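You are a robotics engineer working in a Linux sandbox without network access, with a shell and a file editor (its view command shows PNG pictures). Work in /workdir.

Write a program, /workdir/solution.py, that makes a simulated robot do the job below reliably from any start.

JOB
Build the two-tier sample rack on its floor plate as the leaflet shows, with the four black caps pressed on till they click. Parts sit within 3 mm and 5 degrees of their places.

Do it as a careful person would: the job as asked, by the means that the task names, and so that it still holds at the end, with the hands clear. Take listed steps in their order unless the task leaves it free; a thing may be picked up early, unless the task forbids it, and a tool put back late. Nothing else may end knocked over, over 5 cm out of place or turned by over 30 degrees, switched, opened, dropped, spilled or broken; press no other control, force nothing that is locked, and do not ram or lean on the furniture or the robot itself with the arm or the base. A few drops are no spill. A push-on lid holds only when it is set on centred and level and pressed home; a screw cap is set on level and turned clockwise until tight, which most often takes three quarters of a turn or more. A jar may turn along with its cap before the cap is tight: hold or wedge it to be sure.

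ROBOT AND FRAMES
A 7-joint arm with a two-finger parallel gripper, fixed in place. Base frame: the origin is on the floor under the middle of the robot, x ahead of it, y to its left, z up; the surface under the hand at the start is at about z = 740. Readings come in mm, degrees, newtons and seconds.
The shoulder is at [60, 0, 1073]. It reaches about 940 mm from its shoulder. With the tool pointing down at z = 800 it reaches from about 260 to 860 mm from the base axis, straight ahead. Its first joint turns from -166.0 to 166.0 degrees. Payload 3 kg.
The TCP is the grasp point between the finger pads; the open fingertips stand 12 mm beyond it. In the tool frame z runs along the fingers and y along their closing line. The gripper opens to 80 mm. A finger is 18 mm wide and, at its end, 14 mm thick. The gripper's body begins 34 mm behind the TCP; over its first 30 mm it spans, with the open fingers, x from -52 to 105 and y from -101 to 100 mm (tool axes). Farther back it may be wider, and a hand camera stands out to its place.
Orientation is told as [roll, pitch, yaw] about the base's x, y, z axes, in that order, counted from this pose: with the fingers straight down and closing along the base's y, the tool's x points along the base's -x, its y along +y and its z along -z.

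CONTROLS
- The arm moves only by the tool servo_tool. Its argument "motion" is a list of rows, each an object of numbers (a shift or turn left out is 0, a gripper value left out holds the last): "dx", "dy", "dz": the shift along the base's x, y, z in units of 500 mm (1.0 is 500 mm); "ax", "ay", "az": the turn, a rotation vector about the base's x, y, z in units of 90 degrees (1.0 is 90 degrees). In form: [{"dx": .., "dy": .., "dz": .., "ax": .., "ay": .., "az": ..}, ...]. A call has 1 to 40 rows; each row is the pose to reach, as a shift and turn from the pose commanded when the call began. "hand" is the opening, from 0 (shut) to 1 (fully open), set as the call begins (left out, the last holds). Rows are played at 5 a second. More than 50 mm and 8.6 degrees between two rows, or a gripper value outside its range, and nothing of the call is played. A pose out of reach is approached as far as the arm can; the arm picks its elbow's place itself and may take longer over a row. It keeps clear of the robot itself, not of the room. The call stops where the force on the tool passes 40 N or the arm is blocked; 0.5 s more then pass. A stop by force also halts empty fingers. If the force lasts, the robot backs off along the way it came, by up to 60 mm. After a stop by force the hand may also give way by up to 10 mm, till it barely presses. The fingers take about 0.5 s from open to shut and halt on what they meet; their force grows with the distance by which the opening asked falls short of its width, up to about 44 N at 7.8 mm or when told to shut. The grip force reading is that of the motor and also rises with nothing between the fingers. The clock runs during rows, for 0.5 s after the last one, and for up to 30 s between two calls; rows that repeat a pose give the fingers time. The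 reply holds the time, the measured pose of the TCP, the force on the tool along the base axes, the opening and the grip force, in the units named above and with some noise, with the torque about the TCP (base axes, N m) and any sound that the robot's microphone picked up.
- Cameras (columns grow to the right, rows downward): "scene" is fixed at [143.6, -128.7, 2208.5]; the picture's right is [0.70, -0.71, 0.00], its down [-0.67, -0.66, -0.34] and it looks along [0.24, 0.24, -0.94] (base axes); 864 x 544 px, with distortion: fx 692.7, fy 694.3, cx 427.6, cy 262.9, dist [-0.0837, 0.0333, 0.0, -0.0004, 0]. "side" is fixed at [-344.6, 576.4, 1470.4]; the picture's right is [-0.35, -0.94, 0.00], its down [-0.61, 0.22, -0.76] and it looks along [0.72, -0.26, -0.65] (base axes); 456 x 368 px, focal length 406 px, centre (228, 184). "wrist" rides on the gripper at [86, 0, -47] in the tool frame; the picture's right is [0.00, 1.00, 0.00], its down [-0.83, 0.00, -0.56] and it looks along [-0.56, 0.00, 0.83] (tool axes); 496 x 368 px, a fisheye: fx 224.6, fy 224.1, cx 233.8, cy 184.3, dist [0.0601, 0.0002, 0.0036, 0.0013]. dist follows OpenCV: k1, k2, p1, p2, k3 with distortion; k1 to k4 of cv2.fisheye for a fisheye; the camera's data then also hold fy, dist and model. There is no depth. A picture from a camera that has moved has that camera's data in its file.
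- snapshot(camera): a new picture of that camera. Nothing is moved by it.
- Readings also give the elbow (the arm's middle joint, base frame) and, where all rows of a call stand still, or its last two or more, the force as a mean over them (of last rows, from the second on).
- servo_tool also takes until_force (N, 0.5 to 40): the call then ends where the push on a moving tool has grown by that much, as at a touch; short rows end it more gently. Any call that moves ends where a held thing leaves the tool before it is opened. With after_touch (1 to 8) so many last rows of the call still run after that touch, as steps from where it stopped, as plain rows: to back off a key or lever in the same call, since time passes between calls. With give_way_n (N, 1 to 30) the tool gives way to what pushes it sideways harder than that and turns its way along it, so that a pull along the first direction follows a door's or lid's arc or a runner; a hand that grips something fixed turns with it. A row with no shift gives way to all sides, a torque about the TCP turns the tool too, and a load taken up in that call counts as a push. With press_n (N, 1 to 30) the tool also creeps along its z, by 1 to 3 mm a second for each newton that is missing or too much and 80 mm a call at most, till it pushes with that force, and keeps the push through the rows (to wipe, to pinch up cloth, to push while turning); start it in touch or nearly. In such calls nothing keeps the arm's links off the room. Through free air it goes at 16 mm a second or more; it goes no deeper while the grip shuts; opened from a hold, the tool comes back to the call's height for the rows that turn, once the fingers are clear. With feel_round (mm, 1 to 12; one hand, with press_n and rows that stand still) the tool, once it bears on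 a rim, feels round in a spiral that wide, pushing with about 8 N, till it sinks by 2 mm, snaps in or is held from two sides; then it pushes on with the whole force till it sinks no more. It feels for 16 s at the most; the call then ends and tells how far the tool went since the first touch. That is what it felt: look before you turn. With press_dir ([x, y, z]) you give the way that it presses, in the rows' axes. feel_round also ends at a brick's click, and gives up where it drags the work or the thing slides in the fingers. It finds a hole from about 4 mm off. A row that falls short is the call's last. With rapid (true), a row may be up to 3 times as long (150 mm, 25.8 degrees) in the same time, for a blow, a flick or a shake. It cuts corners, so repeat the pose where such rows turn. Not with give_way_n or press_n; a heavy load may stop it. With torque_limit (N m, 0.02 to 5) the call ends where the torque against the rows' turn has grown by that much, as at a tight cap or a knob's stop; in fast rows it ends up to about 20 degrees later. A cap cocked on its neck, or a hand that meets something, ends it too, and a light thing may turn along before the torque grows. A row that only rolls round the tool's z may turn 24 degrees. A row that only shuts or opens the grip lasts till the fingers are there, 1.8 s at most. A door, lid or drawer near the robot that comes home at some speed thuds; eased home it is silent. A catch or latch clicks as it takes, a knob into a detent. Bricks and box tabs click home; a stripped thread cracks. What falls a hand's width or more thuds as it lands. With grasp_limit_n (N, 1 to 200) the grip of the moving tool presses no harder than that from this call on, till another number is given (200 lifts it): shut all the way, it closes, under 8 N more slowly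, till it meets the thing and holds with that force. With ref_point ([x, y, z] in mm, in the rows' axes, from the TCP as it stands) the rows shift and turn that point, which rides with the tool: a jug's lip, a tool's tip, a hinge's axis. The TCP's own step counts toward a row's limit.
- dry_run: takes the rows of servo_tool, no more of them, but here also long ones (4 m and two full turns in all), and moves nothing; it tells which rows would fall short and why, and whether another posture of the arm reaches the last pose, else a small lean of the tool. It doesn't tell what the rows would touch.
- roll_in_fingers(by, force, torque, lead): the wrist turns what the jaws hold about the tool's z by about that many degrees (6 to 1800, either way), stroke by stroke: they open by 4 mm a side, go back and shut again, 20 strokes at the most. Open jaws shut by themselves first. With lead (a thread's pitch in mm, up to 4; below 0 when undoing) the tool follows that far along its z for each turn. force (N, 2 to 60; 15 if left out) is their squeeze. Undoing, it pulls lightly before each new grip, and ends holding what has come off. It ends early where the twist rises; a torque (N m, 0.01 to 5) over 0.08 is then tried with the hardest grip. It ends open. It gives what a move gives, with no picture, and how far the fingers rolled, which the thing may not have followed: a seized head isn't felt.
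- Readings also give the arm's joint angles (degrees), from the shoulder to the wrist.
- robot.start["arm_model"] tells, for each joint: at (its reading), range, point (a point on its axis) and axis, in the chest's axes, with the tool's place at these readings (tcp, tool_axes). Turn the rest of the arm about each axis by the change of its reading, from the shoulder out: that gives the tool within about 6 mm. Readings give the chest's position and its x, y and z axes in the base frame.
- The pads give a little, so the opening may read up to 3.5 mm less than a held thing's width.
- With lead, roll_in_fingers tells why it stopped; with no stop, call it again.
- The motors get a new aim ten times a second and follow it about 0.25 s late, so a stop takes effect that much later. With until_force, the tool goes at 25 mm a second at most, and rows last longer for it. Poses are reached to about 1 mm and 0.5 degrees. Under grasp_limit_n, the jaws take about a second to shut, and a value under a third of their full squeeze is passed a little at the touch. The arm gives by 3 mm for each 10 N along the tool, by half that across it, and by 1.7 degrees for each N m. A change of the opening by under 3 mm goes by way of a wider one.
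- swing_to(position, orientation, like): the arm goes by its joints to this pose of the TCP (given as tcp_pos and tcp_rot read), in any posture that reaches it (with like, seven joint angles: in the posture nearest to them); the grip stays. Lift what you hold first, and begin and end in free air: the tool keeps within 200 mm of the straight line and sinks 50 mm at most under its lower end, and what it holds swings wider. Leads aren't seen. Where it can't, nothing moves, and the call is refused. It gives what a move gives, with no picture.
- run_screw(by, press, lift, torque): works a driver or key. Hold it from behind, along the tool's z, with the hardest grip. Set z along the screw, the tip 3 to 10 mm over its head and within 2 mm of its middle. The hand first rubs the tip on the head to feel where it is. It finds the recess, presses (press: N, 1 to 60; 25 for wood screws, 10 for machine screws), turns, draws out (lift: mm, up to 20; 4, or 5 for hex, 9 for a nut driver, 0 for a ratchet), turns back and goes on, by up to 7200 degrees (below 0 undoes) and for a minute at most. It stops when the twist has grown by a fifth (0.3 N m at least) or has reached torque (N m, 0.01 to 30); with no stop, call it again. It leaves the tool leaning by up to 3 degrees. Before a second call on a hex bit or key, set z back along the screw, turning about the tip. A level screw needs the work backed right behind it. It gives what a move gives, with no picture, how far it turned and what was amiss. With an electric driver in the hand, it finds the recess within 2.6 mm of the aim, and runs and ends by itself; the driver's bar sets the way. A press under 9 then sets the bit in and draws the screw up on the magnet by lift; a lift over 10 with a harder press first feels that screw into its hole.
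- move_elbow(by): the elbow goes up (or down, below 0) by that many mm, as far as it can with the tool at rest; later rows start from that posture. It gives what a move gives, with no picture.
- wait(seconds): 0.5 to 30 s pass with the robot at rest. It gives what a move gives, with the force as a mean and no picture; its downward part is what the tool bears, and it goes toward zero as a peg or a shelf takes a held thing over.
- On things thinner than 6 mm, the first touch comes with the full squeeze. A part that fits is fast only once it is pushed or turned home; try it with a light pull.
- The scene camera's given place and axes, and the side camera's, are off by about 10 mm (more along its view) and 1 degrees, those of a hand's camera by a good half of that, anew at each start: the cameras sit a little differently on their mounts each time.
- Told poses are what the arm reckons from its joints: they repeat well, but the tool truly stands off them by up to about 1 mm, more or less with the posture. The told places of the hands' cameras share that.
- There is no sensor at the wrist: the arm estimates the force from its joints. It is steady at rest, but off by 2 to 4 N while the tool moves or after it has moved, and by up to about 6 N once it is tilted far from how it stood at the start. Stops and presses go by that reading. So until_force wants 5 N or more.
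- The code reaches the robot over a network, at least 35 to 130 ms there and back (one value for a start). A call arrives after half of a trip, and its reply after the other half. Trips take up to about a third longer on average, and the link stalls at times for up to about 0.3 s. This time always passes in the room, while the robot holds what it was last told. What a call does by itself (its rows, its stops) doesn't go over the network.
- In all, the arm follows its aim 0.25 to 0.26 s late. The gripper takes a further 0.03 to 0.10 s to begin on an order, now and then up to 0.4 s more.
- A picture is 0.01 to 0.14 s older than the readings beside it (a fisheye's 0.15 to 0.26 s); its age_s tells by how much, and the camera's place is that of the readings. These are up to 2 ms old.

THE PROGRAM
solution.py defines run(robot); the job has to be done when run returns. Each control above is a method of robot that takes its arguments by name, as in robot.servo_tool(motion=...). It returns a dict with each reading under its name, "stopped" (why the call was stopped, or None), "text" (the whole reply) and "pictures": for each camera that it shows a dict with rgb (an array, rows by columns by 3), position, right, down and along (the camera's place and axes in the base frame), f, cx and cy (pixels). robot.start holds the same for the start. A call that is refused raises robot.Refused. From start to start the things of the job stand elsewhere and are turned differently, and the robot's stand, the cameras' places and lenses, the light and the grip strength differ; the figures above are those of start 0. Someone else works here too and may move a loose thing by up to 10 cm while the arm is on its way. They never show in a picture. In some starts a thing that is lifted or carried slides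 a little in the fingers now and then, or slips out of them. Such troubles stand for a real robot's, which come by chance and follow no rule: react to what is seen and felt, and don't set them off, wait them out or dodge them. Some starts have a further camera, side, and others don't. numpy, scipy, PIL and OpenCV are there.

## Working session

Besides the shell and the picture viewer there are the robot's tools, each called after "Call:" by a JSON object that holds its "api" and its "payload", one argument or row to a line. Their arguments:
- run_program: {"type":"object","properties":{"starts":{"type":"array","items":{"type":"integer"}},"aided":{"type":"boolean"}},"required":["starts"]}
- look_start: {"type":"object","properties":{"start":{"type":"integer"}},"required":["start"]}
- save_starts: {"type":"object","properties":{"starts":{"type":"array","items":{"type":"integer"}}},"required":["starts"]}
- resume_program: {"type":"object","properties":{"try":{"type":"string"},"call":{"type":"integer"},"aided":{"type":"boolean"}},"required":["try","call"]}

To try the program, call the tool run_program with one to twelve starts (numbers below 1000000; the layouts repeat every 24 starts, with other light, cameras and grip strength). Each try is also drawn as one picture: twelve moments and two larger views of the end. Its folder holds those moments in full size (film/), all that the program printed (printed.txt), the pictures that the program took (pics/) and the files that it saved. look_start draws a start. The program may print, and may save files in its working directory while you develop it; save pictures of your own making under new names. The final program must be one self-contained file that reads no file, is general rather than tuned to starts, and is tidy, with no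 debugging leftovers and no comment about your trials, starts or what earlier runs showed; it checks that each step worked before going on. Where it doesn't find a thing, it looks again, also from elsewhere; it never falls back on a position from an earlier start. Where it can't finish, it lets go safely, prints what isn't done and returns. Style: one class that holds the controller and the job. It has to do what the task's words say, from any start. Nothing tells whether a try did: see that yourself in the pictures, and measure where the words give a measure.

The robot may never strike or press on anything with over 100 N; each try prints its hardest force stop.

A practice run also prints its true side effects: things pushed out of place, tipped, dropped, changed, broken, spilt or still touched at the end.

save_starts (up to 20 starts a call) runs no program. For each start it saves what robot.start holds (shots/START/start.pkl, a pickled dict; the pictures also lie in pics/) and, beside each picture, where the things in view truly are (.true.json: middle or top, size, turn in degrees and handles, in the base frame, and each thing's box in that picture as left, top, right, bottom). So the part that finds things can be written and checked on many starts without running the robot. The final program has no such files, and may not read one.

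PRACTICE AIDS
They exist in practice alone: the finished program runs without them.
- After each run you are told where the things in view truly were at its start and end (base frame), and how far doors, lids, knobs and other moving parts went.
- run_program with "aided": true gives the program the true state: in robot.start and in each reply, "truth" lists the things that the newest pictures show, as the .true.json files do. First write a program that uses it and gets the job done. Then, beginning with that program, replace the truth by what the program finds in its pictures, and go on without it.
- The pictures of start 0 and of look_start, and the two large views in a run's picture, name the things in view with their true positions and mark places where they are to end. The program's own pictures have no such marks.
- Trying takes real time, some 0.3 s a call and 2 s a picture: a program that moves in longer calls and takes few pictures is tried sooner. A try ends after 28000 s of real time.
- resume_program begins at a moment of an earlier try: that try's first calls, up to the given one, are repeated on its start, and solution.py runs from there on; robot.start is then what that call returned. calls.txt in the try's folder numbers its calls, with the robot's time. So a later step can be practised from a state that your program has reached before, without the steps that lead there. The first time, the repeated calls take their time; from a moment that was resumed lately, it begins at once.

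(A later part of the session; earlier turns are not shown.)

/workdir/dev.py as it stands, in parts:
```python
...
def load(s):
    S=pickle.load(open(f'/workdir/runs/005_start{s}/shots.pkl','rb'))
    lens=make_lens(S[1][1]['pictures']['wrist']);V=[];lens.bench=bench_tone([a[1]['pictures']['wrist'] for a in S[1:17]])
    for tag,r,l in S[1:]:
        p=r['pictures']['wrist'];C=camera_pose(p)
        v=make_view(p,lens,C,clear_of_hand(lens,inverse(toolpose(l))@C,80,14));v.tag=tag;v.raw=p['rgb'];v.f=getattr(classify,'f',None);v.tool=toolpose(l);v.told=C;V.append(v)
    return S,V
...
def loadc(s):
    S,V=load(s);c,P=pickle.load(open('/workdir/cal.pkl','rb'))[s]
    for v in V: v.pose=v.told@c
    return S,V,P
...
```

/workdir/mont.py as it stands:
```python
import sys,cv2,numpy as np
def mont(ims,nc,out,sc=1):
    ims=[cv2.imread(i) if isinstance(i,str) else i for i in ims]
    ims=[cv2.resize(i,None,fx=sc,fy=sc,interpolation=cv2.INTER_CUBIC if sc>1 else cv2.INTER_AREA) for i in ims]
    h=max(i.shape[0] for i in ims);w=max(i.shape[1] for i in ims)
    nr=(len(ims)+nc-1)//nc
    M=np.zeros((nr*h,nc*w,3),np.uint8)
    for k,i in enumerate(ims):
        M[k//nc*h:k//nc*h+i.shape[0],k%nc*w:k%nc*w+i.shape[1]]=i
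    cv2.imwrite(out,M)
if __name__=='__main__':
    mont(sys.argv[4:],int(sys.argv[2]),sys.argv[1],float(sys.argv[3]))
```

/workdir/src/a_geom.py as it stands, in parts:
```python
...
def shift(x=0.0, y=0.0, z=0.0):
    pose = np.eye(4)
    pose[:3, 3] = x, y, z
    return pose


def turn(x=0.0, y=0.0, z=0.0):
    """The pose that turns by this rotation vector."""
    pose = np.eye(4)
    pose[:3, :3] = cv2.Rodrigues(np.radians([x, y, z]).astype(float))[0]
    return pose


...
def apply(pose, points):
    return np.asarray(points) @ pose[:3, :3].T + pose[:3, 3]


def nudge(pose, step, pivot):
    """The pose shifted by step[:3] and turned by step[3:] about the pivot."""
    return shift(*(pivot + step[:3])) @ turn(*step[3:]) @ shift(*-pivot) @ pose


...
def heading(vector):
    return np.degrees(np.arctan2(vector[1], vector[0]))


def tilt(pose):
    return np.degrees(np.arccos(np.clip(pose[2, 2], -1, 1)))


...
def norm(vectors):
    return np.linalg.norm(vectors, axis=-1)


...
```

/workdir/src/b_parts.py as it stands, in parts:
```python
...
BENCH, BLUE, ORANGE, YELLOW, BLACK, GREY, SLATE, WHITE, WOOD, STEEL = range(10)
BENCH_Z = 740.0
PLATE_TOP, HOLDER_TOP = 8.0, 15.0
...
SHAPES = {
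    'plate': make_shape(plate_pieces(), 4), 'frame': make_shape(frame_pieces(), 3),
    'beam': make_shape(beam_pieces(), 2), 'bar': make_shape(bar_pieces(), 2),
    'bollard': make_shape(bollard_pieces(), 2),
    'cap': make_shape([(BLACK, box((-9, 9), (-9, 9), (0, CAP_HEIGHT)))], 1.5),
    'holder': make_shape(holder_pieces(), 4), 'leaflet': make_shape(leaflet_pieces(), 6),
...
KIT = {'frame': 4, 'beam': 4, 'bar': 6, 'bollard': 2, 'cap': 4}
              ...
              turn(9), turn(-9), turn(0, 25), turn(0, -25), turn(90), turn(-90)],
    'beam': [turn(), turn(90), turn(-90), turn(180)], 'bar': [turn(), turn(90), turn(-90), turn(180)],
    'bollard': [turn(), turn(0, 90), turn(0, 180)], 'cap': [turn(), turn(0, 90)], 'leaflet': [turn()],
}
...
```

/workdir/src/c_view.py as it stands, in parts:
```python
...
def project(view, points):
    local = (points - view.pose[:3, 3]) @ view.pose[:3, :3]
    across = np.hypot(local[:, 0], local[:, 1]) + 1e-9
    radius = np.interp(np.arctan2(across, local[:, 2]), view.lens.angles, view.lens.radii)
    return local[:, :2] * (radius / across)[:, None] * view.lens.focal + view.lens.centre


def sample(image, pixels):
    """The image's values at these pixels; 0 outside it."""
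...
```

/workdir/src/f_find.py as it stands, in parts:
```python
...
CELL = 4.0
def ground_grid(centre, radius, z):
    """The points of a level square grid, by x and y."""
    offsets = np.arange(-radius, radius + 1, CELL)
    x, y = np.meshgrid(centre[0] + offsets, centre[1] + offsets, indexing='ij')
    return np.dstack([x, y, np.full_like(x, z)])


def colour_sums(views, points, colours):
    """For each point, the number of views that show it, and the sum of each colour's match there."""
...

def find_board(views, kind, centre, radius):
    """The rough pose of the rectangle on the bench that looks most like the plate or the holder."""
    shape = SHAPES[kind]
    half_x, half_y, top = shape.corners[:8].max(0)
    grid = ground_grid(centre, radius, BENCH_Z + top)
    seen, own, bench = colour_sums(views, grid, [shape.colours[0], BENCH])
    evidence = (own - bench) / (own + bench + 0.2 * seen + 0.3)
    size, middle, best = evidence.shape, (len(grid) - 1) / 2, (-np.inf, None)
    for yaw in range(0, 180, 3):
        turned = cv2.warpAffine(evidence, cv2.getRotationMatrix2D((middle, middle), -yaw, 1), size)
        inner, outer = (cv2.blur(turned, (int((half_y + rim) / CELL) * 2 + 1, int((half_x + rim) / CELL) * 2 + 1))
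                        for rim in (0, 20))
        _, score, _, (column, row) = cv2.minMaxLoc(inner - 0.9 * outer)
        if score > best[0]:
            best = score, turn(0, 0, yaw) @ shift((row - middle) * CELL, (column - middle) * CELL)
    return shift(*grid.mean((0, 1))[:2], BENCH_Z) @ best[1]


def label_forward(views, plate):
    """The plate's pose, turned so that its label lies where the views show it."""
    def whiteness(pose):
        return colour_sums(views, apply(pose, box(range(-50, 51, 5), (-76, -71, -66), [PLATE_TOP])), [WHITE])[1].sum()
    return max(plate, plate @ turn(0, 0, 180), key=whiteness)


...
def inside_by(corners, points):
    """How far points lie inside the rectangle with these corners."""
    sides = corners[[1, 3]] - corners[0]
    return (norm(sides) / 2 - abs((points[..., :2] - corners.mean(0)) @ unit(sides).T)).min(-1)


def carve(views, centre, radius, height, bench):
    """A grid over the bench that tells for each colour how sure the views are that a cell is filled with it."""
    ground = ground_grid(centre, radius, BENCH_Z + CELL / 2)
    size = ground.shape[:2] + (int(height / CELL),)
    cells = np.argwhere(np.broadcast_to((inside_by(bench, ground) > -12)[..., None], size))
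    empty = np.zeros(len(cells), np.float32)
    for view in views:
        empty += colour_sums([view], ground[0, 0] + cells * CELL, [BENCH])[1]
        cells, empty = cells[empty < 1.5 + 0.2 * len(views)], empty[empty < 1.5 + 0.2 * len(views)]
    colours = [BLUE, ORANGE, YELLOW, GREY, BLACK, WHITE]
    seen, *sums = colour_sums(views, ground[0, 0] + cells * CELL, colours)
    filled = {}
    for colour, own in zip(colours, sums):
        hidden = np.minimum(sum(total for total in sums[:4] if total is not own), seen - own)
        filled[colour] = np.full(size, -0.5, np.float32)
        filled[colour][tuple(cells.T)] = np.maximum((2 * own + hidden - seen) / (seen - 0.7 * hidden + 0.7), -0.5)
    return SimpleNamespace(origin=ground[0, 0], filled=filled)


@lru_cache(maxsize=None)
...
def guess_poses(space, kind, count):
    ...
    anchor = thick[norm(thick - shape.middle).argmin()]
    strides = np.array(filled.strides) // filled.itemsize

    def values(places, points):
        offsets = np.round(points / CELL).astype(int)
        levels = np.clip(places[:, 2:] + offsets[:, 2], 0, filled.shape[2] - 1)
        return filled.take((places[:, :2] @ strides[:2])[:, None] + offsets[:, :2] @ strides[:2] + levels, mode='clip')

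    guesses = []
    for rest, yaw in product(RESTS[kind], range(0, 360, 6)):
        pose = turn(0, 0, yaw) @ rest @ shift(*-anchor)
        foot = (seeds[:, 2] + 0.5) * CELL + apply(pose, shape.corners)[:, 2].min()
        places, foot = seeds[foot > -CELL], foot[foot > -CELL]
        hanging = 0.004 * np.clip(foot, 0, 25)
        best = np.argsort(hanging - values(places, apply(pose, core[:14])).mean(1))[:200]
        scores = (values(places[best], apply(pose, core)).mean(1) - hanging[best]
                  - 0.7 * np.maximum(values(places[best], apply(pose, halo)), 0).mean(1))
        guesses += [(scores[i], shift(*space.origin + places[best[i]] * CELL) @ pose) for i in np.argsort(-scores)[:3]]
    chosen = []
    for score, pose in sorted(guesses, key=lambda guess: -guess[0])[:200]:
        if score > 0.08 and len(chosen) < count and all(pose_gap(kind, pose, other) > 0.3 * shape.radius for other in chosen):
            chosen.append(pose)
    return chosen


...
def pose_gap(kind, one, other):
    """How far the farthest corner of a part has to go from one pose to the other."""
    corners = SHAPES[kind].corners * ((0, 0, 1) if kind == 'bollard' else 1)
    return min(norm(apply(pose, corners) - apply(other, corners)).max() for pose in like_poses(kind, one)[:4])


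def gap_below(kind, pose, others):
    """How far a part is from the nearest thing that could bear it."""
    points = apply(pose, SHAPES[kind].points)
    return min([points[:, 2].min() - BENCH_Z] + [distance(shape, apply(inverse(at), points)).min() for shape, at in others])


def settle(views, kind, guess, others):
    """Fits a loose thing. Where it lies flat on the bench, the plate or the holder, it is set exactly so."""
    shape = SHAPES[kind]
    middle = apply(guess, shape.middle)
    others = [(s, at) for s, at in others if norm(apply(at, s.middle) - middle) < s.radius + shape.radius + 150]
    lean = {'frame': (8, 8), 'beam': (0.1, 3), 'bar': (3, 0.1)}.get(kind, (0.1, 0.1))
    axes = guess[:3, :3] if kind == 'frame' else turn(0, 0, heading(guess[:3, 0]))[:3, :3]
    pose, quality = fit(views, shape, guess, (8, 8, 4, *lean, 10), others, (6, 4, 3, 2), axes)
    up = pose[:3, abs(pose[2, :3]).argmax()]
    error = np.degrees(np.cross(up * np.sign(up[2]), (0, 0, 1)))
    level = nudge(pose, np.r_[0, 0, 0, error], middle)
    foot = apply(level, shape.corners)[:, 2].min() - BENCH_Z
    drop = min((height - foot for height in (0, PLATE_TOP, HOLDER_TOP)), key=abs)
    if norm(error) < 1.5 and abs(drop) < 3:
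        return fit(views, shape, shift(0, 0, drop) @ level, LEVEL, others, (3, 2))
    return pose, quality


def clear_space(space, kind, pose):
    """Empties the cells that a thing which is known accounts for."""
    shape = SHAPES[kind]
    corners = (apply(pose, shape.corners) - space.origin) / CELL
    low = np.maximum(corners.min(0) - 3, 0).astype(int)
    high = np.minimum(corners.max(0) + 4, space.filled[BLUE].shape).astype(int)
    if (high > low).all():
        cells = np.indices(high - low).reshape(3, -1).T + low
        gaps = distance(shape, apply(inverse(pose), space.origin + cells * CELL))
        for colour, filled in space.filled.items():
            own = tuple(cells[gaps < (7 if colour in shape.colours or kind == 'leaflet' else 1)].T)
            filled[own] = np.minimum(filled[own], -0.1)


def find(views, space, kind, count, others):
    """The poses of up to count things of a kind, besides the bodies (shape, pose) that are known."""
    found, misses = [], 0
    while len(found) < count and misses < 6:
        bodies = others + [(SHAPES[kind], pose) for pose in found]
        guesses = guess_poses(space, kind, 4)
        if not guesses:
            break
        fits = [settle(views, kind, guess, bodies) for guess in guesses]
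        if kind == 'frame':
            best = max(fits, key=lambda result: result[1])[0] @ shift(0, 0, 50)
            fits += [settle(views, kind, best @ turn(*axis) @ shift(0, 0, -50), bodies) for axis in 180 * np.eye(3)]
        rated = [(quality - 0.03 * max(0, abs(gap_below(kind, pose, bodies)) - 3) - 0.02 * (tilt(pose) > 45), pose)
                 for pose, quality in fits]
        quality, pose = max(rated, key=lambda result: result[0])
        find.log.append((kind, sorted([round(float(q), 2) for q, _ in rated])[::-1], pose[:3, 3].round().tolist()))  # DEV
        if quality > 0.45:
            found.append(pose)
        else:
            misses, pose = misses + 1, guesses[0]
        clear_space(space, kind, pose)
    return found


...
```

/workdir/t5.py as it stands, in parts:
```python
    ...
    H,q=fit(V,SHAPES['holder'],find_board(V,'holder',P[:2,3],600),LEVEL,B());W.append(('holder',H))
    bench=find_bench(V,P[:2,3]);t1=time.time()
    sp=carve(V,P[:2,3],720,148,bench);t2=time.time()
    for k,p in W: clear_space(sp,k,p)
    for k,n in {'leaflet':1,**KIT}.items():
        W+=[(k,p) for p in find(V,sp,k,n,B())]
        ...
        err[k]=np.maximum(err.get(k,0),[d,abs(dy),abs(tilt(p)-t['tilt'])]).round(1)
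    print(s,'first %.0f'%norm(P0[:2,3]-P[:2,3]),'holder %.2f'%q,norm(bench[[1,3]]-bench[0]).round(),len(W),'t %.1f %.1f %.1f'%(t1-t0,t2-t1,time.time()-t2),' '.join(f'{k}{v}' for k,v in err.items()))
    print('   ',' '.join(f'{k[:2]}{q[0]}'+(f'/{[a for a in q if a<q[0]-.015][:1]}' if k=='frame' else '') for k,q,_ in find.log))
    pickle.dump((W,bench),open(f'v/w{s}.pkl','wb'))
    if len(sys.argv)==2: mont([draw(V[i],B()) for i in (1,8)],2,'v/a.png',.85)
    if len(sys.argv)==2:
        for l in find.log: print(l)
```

```bash
cd /workdir && python3 - <<'E'
p='src/f_find.py';s=open(p).read()
a=s.index("def find_board");b=s.index("def label_forward")
s=s[:a]+'''def find_board(views, kind, centre, radius):
    """The rough pose of the patch of bench that looks most like the plate, the holder or the leaflet's foot."""
    shape = SHAPES[kind]
    half_x, half_y, top = shape.corners[:8].max(0)
    x, y, _ = np.moveaxis(ground_grid((0, 0), 240, 0), -1, 0)
    inner, outer = ((abs(x) < half_x + rim) & (abs(y) < half_y + rim) for rim in (0, 20))
    if kind == 'leaflet':
        inner, outer, top = inner & (y > 0) & (y < 30), outer & (abs(y) < 30), 0
    kernel = (inner / inner.sum() - 0.9 * outer / outer.sum()).astype(np.float32)
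    grid = ground_grid(centre, radius, BENCH_Z + top)
    seen, own, bench = colour_sums(views, grid, [shape.colours[0], BENCH])
    evidence = (own - bench) / (own + bench + 0.2 * seen + 0.3)
    middle, best = (len(grid) - 1) / 2, (-np.inf, None)
    for yaw in range(0, 360, 3):
        turned = cv2.warpAffine(evidence, cv2.getRotationMatrix2D((middle, middle), -yaw, 1), evidence.shape)
        _, score, _, (column, row) = cv2.minMaxLoc(cv2.filter2D(turned, -1, kernel, borderType=cv2.BORDER_CONSTANT))
        if score > best[0]:
            best = score, turn(0, 0, yaw) @ shift((row - middle) * CELL, (column - middle) * CELL)
    return shift(*grid.mean((0, 1))[:2], BENCH_Z) @ best[1]


'''+s[b:]
s=s.replace("(inside_by(bench, ground) > -12)","(inside_by(bench, ground) > 0)")
a=s.index("def settle");b=s.index("def clear_space")
s=s[:a]+'''def set_level(kind, pose, height):
    """The nearest pose in which a part lies flat on a surface this high over the bench."""
    shape = SHAPES[kind]
    up = pose[:3, abs(pose[2, :3]).argmax()]
    error = Rotation.align_vectors([(0, 0, np.sign(up[2]))], [up])[0].as_rotvec(degrees=True)
    level = nudge(pose, np.r_[0, 0, 0, error], apply(pose, shape.middle))
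    return shift(0, 0, BENCH_Z + height - apply(level, shape.corners)[:, 2].min()) @ level


def settle(views, kind, guess, others):
    """Fits a loose part. Where it may as well lie flat on the bench, the plate or the holder, it is set so."""
    shape = SHAPES[kind]
    middle = apply(guess, shape.middle)
    others = [(s, at) for s, at in others if norm(apply(at, s.middle) - middle) < s.radius + shape.radius + 150]
    lean = {'frame': (8, 8), 'beam': (0.1, 3), 'bar': (3, 0.1)}.get(kind, (0.1, 0.1))
    axes = guess[:3, :3] if kind == 'frame' else turn(0, 0, heading(guess[:3, 0]))[:3, :3]
    pose, quality = fit(views, shape, guess, (8, 8, 4, *lean, 10), others, (6, 4, 3, 2), axes)
    for height in (0, PLATE_TOP, HOLDER_TOP):
        level = set_level(kind, pose, height)
        if pose_gap(kind, pose, level) < 9 and abs(gap_below(kind, level, others)) < 2:
            level, level_quality = fit(views, shape, level, LEVEL, others, (3, 2))
            if level_quality > quality - (0.05 if kind == 'frame' else 0.15):
                return level, max(quality, level_quality)
    return pose, quality


def other_rests(kind, pose):
    """The poses that a part in this pose is most easily mistaken for."""
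    shape = SHAPES[kind]
    if kind == 'frame':
        return [pose @ shift(0, 0, 50) @ turn(*axis) @ shift(0, 0, -50) for axis in 180 * np.eye(3)]
    foot = apply(pose, shape.corners)[:, 2].min()
    axes = {'beam': [0], 'bar': [1]}.get(kind, [0, 1])
    poses = [pose @ shift(*shape.middle) @ turn(*angle * np.eye(3)[axis]) @ shift(*-shape.middle)
             for axis in axes for angle in (90, 180, 270)]
    return [shift(0, 0, foot - apply(other, shape.corners)[:, 2].min()) @ other for other in poses]


'''+s[b:]
s=s.replace('''        if kind == 'frame':
            best = max(fits, key=lambda result: result[1])[0] @ shift(0, 0, 50)
            fits += [settle(views, kind, best @ turn(*axis) @ shift(0, 0, -50), bodies) for axis in 180 * np.eye(3)]
''','''        best = max(fits, key=lambda result: result[1])[0]
        fits += [settle(views, kind, guess, bodies) for guess in other_rests(kind, best)]
''')
open(p,'w').write(s)
p='src/b_parts.py';s=open(p).read()
s=s.replace(", 'leaflet': [turn()],",",")
s=s.replace("'bar': [turn(), turn(90), turn(-90), turn(180)]","'bar': [turn(), turn(0, 90), turn(0, 180)]").replace("'beam': [turn(), turn(90), turn(-90), turn(180)]","'beam': [turn(), turn(90)]")
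open(p,'w').write(s)
p='t5.py';s=open(p).read()
s=s.replace("    bench=find_bench","    Lf,ql=fit(V,SHAPES['leaflet'],find_board(V,'leaflet',P[:2,3],600),LEVEL,B(),(10,6,4,3,2));W.append(('leaflet',Lf))\n    bench=find_bench").replace("{'leaflet':1,**KIT}","KIT").replace("'holder %.2f'%q","'holder %.2f leaf %.2f'%(q,ql),(Lf[:2,3]-bench.mean(0))@Lf[:2,:2]")
s=s.replace("        for l in find.log: print(l)","        print([(k,p[:3,3].round(),round(tilt(p))) for k,p in W if k in('cap','bollard')])")
s=s.replace("if k=='frame' else","if k in('frame','cap','bollard') else")
open(p,'w').write(s)
E
python3 t5.py 28; cat runs/003_start0/printed.txt | cut -c1-600 | head -30
```

```text
28 first 9 holder 0.41 leaf 0.94 [ 36.01 120.74] [1288.  703.] 19 t 2.3 4.9 26.1 plate[1.2 0.3 0. ] frame[3.9 0.4 0.6] beam[1.2 0.6 0. ] bar[4.3 0.8 0.1] bollard[0.6 0.  0. ]
    fr0.9/[0.85] fr0.86/[0.78] fr0.9/[0.78] fr0.78/[0.59] be0.98 be0.92 be0.89 be0.86 ba0.97 ba0.97 ba0.98 ba0.95 ba0.93 ba0.94 bo0.52/[0.48] bo0.51/[0.48] ca-0.17/[-0.2] ca-0.36/[-0.38] ca-0.34/[-0.36] ca0.39/[0.36] ca-0.33/[-0.35] ca-0.52/[-0.58]
[('bollard', array([422., 398., 740.]), 0), ('bollard', array([223., 387., 740.]), 0)]
['Refused', 'start']
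{'name': 'rack floor plate', 'centre': [526.0, 314.0, 756.0], 'size': [280.0, 170.0, 33.0], 'yaw': -51.0, 'tilt': 0, 'foot_top_z': [740.0, 773.0]}
{'name': 'end frame', 'centre': [389.0, 481.0, 815.0], 'size': [31.0, 119.0, 120.0], 'yaw': -45.0, 'tilt': 0, 'foot_top_z': [755.0, 875.0]}
{'name': 'end frame', 'centre': [345.0, 525.0, 815.0], 'size': [31.0, 119.0, 120.0], 'yaw': -45.0, 'tilt': 0, 'foot_top_z': [755.0, 875.0]}
{'name': 'rack beam', 'centre': [341.0, 284.0, 751.0], 'size': [200.0, 12.0, 23.0], 'yaw': -35.0, 'tilt': 0, 'foot_top_z': [740.0, 763.0]}
{'name': 'rack beam', 'centre': [507.0, 115.0, 751.0], 'size': [200.0, 12.0, 23.0], 'yaw': -35.0, 'tilt': 0, 'foot_top_z': [740.0, 763.0]}
{'name': 'deck bar', 'centre': [779.0, 253.0, 748.0], 'size': [26.0, 112.0, 16.0], 'yaw': 76.0, 'tilt': 0, 'foot_top_z': [740.0, 756.0]}
{'name': 'deck bar', 'centre': [746.0, 133.0, 748.0], 'size': [26.0, 112.0, 16.0], 'yaw': -128.0, 'tilt': 0, 'foot_top_z': [740.0, 756.0]}
{'name': 'deck bar', 'centre': [693.0, -84.0, 748.0], 'size': [26.0, 112.0, 16.0], 'yaw': -28.0, 'tilt': 0, 'foot_top_z': [740.0, 756.0]}
{'name': 'end frame', 'centre': [156.0, 388.0, 800.0], 'size': [31.0, 119.0, 120.0], 'yaw': 56.0, 'tilt': 0, 'foot_top_z': [740.0, 860.0]}
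{'name': 'end frame', 'centre': [354.0, 649.0, 808.0], 'size': [31.0, 119.0, 120.0], 'yaw': 126.0, 'tilt': 9, 'foot_top_z': [740.0, 876.0]}
{'name': 'rack beam', 'centre': [312.0, 241.0, 751.0], 'size': [200.0, 12.0, 23.0], 'yaw': -44.0, 'tilt': 0, 'foot_top_z': [740.0, 763.0]}
{'name': 'rack beam', 'centre': [484.0, 33.0, 751.0], 'size': [200.0, 12.0, 23.0], 'yaw': -47.0, 'tilt': 0, 'foot_top_z': [740.0, 763.0]}
{'name': 'deck bar', 'centre': [737.0, -168.0, 748.0], 'size': [26.0, 112.0, 16.0], 'yaw': -31.0, 'tilt': 0, 'foot_top_z': [740.0, 756.0]}
{'name': 'deck bar', 'centre': [668.0, 32.0, 748.0], 'size': [26.0, 112.0, 16.0], 'yaw': 172.0, 'tilt': 0, 'foot_top_z': [740.0, 756.0]}
{'name': 'deck bar', 'centre': [874.0, 0.0, 748.0], 'size': [26.0, 112.0, 16.0], 'yaw': -176.0, 'tilt': 0, 'foot_top_z': [740.0, 756.0]}
{'name': 'guard bollard', 'centre': [546.0, 475.0, 763.0], 'size': [20.0, 20.0, 46.0], 'yaw': -49.0, 'tilt': 0, 'foot_top_z': [740.0, 786.0]}
2.1003708839416504 [] [537.7, 666.2, 1023.9] [ 536.9  667.5 1023.2]
3.6520113945007324 [] [594.2, 589.7, 1022.9] [ 594.6  589.6 1023.2]
4.643486976623535 [] [654.6, 508.6, 1022.9] [ 654.9  508.2 1023.2]
5.702967405319214 [] [712.3, 430.8, 1023.1] [ 712.6  430.2 1023.2]
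7.510159015655518 [] [505.4, 646.8, 948.6] [505.8 647.3 947.6]
8.750550508499146 [] [562.9, 569.3, 947.5] [563.6 569.3 947.6]
9.832621097564697 [] [623.0, 488.5, 947.2] [623.8 487.9 947.6]
11.350482940673828 [] [681.0, 409.7, 947.8] [681.5 410.  947.6]
13.314935207366943 [] [448.9, 606.5, 920.4] [448.5 607.7 920.5]
14.400221109390259 [] [505.7, 529.1, 920.5] [506.3 529.7 920.5]
15.862596988677979 [] [603.0, 476.1, 875.0] [603.5 475.7 874.5]
16.942228078842163 [] [659.9, 397.9, 874.8] [661.2 397.7 874.5]
time: 25.0
```

```bash
cd /workdir && python3 - <<'E'
p='src/f_find.py';s=open(p).read()
s=s.replace('''        filled[colour][tuple(cells.T)] = np.maximum((2 * own + hidden - seen) / (seen - 0.7 * hidden + 0.7), -0.5)
''','''        filled[colour][tuple(cells.T)] = np.maximum((2 * own + hidden - seen) / (seen - 0.7 * hidden + 0.7), -0.5)
        too_bulky = ndimage.grey_opening(filled[colour], size=(10, 10, 3))
        filled[colour] -= np.maximum(too_bulky, 0)
''')
s=s.replace('''        hanging = 0.004 * np.clip(foot, 0, 25)
        best = np.argsort(hanging - values(places, apply(pose, core[:14])).mean(1))[:200]
        scores = (values(places[best], apply(pose, core)).mean(1) - hanging[best]
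                  - 0.7 * np.maximum(values(places[best], apply(pose, halo)), 0).mean(1))
''','''        hanging = 0.004 * np.clip(foot, 0, 25)
        best = np.argsort(hanging - match(places, pose, 14))[:200]
        scores = match(places[best], pose, len(core)) - hanging[best]
''')
s=s.replace('''    guesses = []
    for rest''','''    def match(places, pose, points):
        around = values(places, apply(pose, halo[:points * 2 // 3]))
        return values(places, apply(pose, core[:points])).mean(1) - 0.7 * np.maximum(around, 0).mean(1)

    guesses = []
    for rest''')
open(p,'w').write(s)
E
export OMP_NUM_THREADS=1 OPENBLAS_NUM_THREADS=1; (python3 t5.py 28 29 30 31 32 33 > v/1.txt 2>&1 &  python3 t5.py 35 36 39 40 43 46 > v/2.txt 2>&1; wait); cat v/1.txt v/2.txt
```

```text
28 first 9 holder 0.41 leaf 0.94 [ 36.01 120.74] [1288.  703.] 23 t 2.3 5.7 28.4 plate[1.2 0.3 0. ] frame[3.8 0.4 0.6] beam[1.2 0.6 0. ] bar[4.3 0.8 0.1] bollard[0.6 0.  0. ]
    fr0.85/[0.78] fr0.92/[0.9] fr0.91/[0.78] fr0.78/[0.59] be0.98 be0.92 be0.89 be0.86 ba0.98 ba0.97 ba0.97 ba0.94 ba0.95 ba0.92 bo0.52/[0.48] bo0.51/[0.48] ca0.88/[0.86] ca0.9/[0.88] ca0.9/[0.88] ca0.83/[0.67]
29 first 7 holder 0.35 leaf 0.87 [ 23.71 119.23] [1293.  631.] 23 t 2.3 4.9 24.0 plate[1.2 0.3 0. ] frame[3.5 0.5 0.6] beam[1.1 0.6 0. ] bar[4.1 0.8 0.3] bollard[  2.1   0.  180. ]
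    fr0.91/[0.89] fr0.91/[0.88] fr0.88/[0.86] fr0.87/[0.66] be0.96 be0.96 be0.95 be0.95 ba0.98 ba0.92 ba0.94 ba0.96 ba0.96 ba0.88 bo0.5/[0.47] bo0.49/[0.41] ca0.93/[0.91] ca0.93/[0.91] ca0.89/[0.87] ca-0.13/[-0.15] ca-0.12/[-0.14] ca0.92/[0.9]
30 first 16 holder 0.33 leaf 0.85 [-52.61 101.02] [1296.  716.] 21 t 2.2 5.0 27.0 plate[2.7 0.7 0. ] frame[3.4 0.4 0.7] beam[2.7 0.5 0. ] bar[132.1  14.5   1.1] bollard[0.3 0.  0. ]
    fr0.72/[0.57] fr0.72/[0.7] fr0.79/[0.64] fr0.84/[0.68] be0.96 be0.94 be0.93 be0.9 ba0.95 ba0.89 ba0.88 ba0.8 ba0.9 ba0.63 bo0.56/[0.54] bo0.54/[0.51] ca0.19/[0.17] ca0.96/[0.89] ca0.02/[-0.01] ca0.88/[0.86] ca0.26/[0.24] ca-0.13/[-0.16] ca-0.2/[-0.24] ca-0.13/[-0.16]
31 first 2 holder 0.60 leaf 0.92 [-29.58 116.46] [ 715. 1296.] 21 t 2.6 6.3 26.9 plate[1.  0.3 0. ] frame[4.3 0.6 0.8] beam[1.1 0.8 0. ] bar[3.2 0.2 0. ] bollard[0.6 0.  0. ]
    fr0.81/[0.79] fr0.81/[0.79] fr0.79/[0.63] fr0.8/[0.64] be0.95 be0.93 be0.92 be0.91 ba0.94 ba0.98 ba0.94 ba0.92 ba0.97 ba0.92 bo0.51/[0.49] bo0.46/[0.44] ca0.94/[0.91] ca0.12/[0.07] ca0.37/[0.35] ca0.18/[0.16] ca-0.04/[-0.1] ca0.89/[0.87] ca0.24/[0.2] ca0.26/[0.23]
32 first 7 holder 0.33 leaf 0.89 [-85.86 111.75] [1292.  720.] 22 t 2.8 6.3 36.0 plate[0.7 0.3 0. ] frame[2.4 0.3 0.5] beam[1.3 0.3 0. ] bar[3.6 0.9 0. ] bollard[1.4 0.  0. ]
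    fr0.9/[0.83] fr0.85/[0.82] fr0.82/[0.73] fr0.85/[0.64] be0.98 be0.95 be0.91 be0.89 ba0.93 ba0.95 ba0.96 ba0.93 ba0.91 ba0.87 bo0.46/[0.43] bo0.52/[0.46] ca0.92/[0.9] ca0.88/[0.86] ca0.26/[0.24] ca0.88/[0.86] ca-0.17/[-0.26] ca-0.21/[-0.33] ca-0.07/[-0.14] ca0.27/[0.25] ca0.26/[0.24]
33 first 9 holder 0.66 leaf 0.94 [ 25.69 128.23] [1298.  707.] 20 t 3.0 7.1 31.4 plate[0.6 0.3 0. ] frame[5.1 0.5 0.8] beam[1.5 0.4 0. ] bar[4.3 0.6 0.5] bollard[0.7 0.  0. ]
    fr0.83/[0.76] fr0.76/[0.7] fr0.79/[0.7] fr0.71/[0.69] be0.96 be0.95 be0.94 be0.92 ba0.96 ba0.87 ba0.94 ba0.94 ba0.85 ba0.91 bo0.51/[0.48] bo0.48/[0.19] ca0.39/[0.37] ca-0.77/[-0.8] ca-0.16/[-0.22] ca-0.38/[-0.4] ca0.49/[0.46] ca-0.02/[-0.04] ca-0.22/[-0.44]
35 first 10 holder 0.44 leaf 0.95 [-18.6  121.66] [1293.  715.] 23 t 2.3 5.9 27.9 plate[0.8 0.3 0. ] frame[3.5 0.4 0.5] beam[  4.8   0.6 179.9] bar[3.2 0.8 0.2] bollard[1. 0. 0.]
    fr0.91/[0.84] fr0.9/[0.85] fr0.89/[0.84] fr0.84/[0.63] be0.97 be0.96 be0.93 be0.89 ba0.9 ba0.96 ba0.96 ba0.91 ba0.94 ba0.97 bo0.52/[0.49] bo0.56/[0.46] ca0.95/[0.93] ca0.95/[0.93] ca0.8/[0.76] ca0.29/[0.27] ca0.33/[0.31] ca0.28/[0.26] ca-0.25/[-0.27] ca-0.36/[-0.38] ca0.5/[0.48]
36 first 8 holder 0.43 leaf 0.90 [-57.11  92.41] [ 707. 1294.] 22 t 2.7 6.6 31.9 plate[0.9 0.1 0. ] frame[3.3 0.5 0.4] beam[2.1 0.4 0. ] bar[4.4 1.  0.2] bollard[0.4 0.  0. ]
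    fr0.86/[0.72] fr0.77/[0.72] fr0.77/[0.73] fr0.89/[0.64] be0.96 be0.93 be0.9 be0.87 ba0.97 ba0.97 ba0.95 ba0.97 ba0.91 ba0.83 bo0.53/[0.46] bo0.53/[0.46] ca0.97/[0.95] ca-0.27/[-0.33] ca0.92/[0.9] ca0.92/[0.9] ca-0.17/[-0.22] ca-0.05/[-0.08] ca-0.12/[-0.14] ca-0.11/[-0.25] ca-0.1/[-0.13]
39 first 9 holder 0.62 leaf 0.91 [ 24.94 127.38] [ 717. 1303.] 19 t 2.6 6.0 27.9 plate[0.5 0.  0. ] frame[2.5 0.5 0.7] beam[1.1 0.4 0. ] bar[2.9 1.1 0. ] bollard[0.2 0.  0. ]
    fr0.77/[0.75] fr0.83/[0.78] fr0.8/[0.78] fr0.78/[0.65] be0.96 be0.96 be0.95 be0.94 ba0.98 ba0.94 ba0.92 ba0.87 ba0.89 ba0.87 bo0.52/[0.48] bo0.51/[0.47] ca0.26/[0.24] ca-0.12/[-0.15] ca0.02/[-0.0] ca0.26/[0.24] ca0.02/[-0.0] ca-0.15/[-0.17]
40 first 9 holder 0.33 leaf 0.94 [ 21.45 116.63] [ 709. 1293.] 23 t 2.5 5.8 30.7 plate[1.  0.1 0. ] frame[2.3 0.7 0.9] beam[  5.    0.5 179.7] bar[5.2 0.6 0.6] bollard[0.3 0.  0. ]
    fr0.83/[0.81] fr0.82/[0.67] fr0.82/[0.63] fr0.87/[0.66] be0.98 be0.95 be0.98 be0.87 ba0.97 ba0.97 ba0.93 ba0.84 ba0.9 ba0.85 bo0.56/[0.45] bo0.55/[0.25] ca0.93/[0.91] ca0.88/[0.86] ca0.82/[0.8] ca-0.01/[-0.05] ca0.24/[-0.03] ca-0.34/[-0.37] ca0.31/[0.29] ca-0.52/[-0.55] ca0.84/[0.82]
43 first 6 holder 0.42 leaf 0.93 [ 26.42 126.81] [1292.  712.] 21 t 2.9 6.3 38.4 plate[0.8 0.3 0. ] frame[2.4 0.6 0.6] beam[12.5  0.3  0. ] bar[4.1 0.9 0.2] bollard[1.5 0.  0. ]
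    fr0.8/[0.77] fr0.77/[0.6] fr0.75/[0.69] fr0.89/[0.64] be0.98 be0.96 be0.95 be0.8 ba0.98 ba0.97 ba0.99 ba0.97 ba0.94 ba0.96 bo0.54/[0.46] bo0.54/[0.46] ca-0.12/[-0.14] ca-0.02/[-0.05] ca0.96/[0.94] ca-0.24/[-0.26] ca-0.15/[-0.17] ca0.93/[0.91] ca-0.29/[-0.34] ca-0.24/[-0.26]
46 first 2 holder 0.46 leaf 0.95 [13.59 89.65] [1292.  703.] 21 t 3.0 6.8 36.1 plate[0.6 0.3 0. ] frame[4.2 0.3 0.4] beam[1.1 0.7 0. ] bar[4.1 0.6 0.2] bollard[0.6 0.  0. ]
    fr0.85/[0.83] fr0.91/[0.85] fr0.84/[0.78] fr0.78/[0.74] be0.96 be0.92 be0.9 be0.87 ba0.96 ba0.94 ba0.93 ba0.97 ba0.85 ba0.88 bo0.58/[0.56] bo0.56/[0.53] ca0.78/[0.76] ca0.85/[0.83] ca-0.07/[-0.09] ca-0.31/[-0.34] ca-0.15/[-0.19] ca-0.37/[-0.42] ca-0.18/[-0.23] ca-0.16/[-0.19]
```

```bash
cd /workdir && grep -n -i -B1 -A3 "short\|reach" runs/003_start0/printed.txt runs/004_start20/printed.txt | cut -c1-500 | head -40; python3 -c "
import pickle;s=pickle.load(open('shots/0/start.pkl','rb'));print(s['arm_model'])"
```

```text
runs/004_start20/printed.txt-11-elbow: [-87.8, 278.9, 1155.9]
runs/004_start20/printed.txt:12:out of reach, approached as far as the arm can: row 6 (row 6: the arm would meet the robot's body; short by 19.0 mm and 5.0 degrees)
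runs/004_start20/printed.txt-13-joints allow a turn about the tool's z of: [0.0, -160.0]
runs/004_start20/printed.txt-14-chest position: [-0.0, -0.3, 1073.1]
runs/004_start20/printed.txt-15-chest axes: [[1.0, 0.0, 0.0], [0.0, 1.0, 0.0], [0.0, 0.0, 1.0]]
--
runs/004_start20/printed.txt-24-elbow: [-103.9, 280.8, 1099.1]
runs/004_start20/printed.txt:25:out of reach, approached as far as the arm can: row 6 (row 6: the arm would meet the robot's body; short by 3.0 mm and 8.0 degrees)
runs/004_start20/printed.txt-26-joints allow a turn about the tool's z of: [0.0, -210.0]
runs/004_start20/printed.txt-27-chest position: [-0.0, -0.3, 1073.1]
runs/004_start20/printed.txt-28-chest axes: [[1.0, 0.0, 0.0], [0.0, 1.0, 0.0], [0.0, 0.0, 1.0]]
--
runs/004_start20/printed.txt-37-elbow: [-103.9, 280.8, 1099.1]
runs/004_start20/printed.txt:38:out of reach, approached as far as the arm can: row 1 (row 1: the arm would meet the robot's body; short by 2.0 mm and 8.0 degrees)
runs/004_start20/printed.txt-39-joints allow a turn about the tool's z of: [0.0, -210.0]
runs/004_start20/printed.txt-40-chest position: [-0.0, -0.3, 1073.1]
runs/004_start20/printed.txt-41-chest axes: [[1.0, 0.0, 0.0], [0.0, 1.0, 0.0], [0.0, 0.0, 1.0]]
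--
runs/004_start20/printed.txt-65-elbow: [-88.0, 278.0, 1159.2]
runs/004_start20/printed.txt:66:out of reach, approached as far as the arm can: row 6 (row 6: the arm would meet the robot's body; short by 20.0 mm and 5.0 degrees)
runs/004_start20/printed.txt-67-joints allow a turn about the tool's z of: [0.0, -160.0]
runs/004_start20/printed.txt-68-chest position: [-0.0, -0.3, 1073.1]
runs/004_start20/printed.txt-69-chest axes: [[1.0, 0.0, 0.0], [0.0, 1.0, 0.0], [0.0, 0.0, 1.0]]
--
runs/004_start20/printed.txt-78-elbow: [-102.1, 282.1, 1097.0]
runs/004_start20/printed.txt:79:out of reach, approached as far as the arm can: row 6 (row 6: the arm would meet the robot's body; short by 2.0 mm and 6.0 degrees)
runs/004_start20/printed.txt-80-joints allow a turn about the tool's z of: [0.0, -210.0]
runs/004_start20/printed.txt-81-chest position: [-0.0, -0.3, 1073.1]
runs/004_start20/printed.txt-82-chest axes: [[1.0, 0.0, 0.0], [0.0, 1.0, 0.0], [0.0, 0.0, 1.0]]
--
runs/004_start20/printed.txt-91-elbow: [-102.0, 282.9, 1097.0]
runs/004_start20/printed.txt:92:out of reach, approached as far as the arm can: row 1 (row 1: the arm would meet the robot's body; short by 2.0 mm and 8.0 degrees)
runs/004_start20/printed.txt-93-joints allow a turn about the tool's z of: [0.0, -210.0]
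runs/004_start20/printed.txt-94-chest position: [-0.0, -0.3, 1073.1]
runs/004_start20/printed.txt-95-chest axes: [[1.0, 0.0, 0.0], [0.0, 1.0, 0.0], [0.0, 0.0, 1.0]]
{'at': [12.75, -35.46, -3.25, 156.67, -2.22, 58.77, 11.21], 'range': [[-164.0, 164.0], [-99.0, 99.0], [-164.0, 164.0], [6.0, 174.0], [-164.0, 164.0], [-33.0, 179.0], [-209.0, 119.0]], 'point': [[60.0, 0.0, 0.0], [60.0, 0.0, 0.0], [-118.8, -40.5, 257.4], [-52.3, -30.2, 305.2], [312.2, 39.0, 176.5], [312.2, 39.0, 176.5], [398.5, 56.2, 69.5]], 'axis': [[0.0, 0.0, 1.0], [-0.2207, 0.9753, 0.0], [-0.5658, -0.128, 0.8145], [-0.1753, 0.984, 0.0329], [0.8386, 0.1667, -0.5186], [-0.1952, 0.9808, -0.0003], [-0.0001, -0.0003, -1.0]], 'slides': [False, False, False, False, False, False, False], 'tcp': [398.5, 56.1, -30.5], 'tool_axes': [[-1.0, -0.0007, 0.0002], [-0.0007, 1.0, -0.0003], [-0.0001, -0.0003, -1.0]]}
```

```bash
cd /workdir && cat > t6.py <<'E'
from dev import *
ims=[]
for s in map(int,sys.argv[1:]):
    S,V,P=loadc(s);V=V[:16];W,bench=pickle.load(open(f'v/w{s}.pkl','rb'))
    sp=carve(V,P[:2,3],720,148,bench)
    g=ground_grid(P[:2,3],720,751).reshape(-1,3);acc=0;n=1e-6
    for v in V:
        px=project(v,g);w=sample(v.valid,px)[:,None];acc=acc+sample(v.rgb,px)*w;n=n+w
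    a=(acc/n).reshape(361,361,3)[:,:,::-1].astype(np.uint8)
    f=sp.filled[BLACK]
    b=(np.clip(np.dstack([f[:,:,8:].max(2),f[:,:,:5].mean(2),f[:,:,:5].mean(2)]),0,1)*255).astype(np.uint8)
    ims.append(np.hstack([a,b,np.repeat((n.reshape(361,361,1)*15).astype(np.uint8),3,2)]))
cv2.imwrite('v/a.png',cv2.resize(np.vstack(ims),None,fx=1.25,fy=1.25))
E
python3 t6.py 39 33
```

```text
(no output)
```

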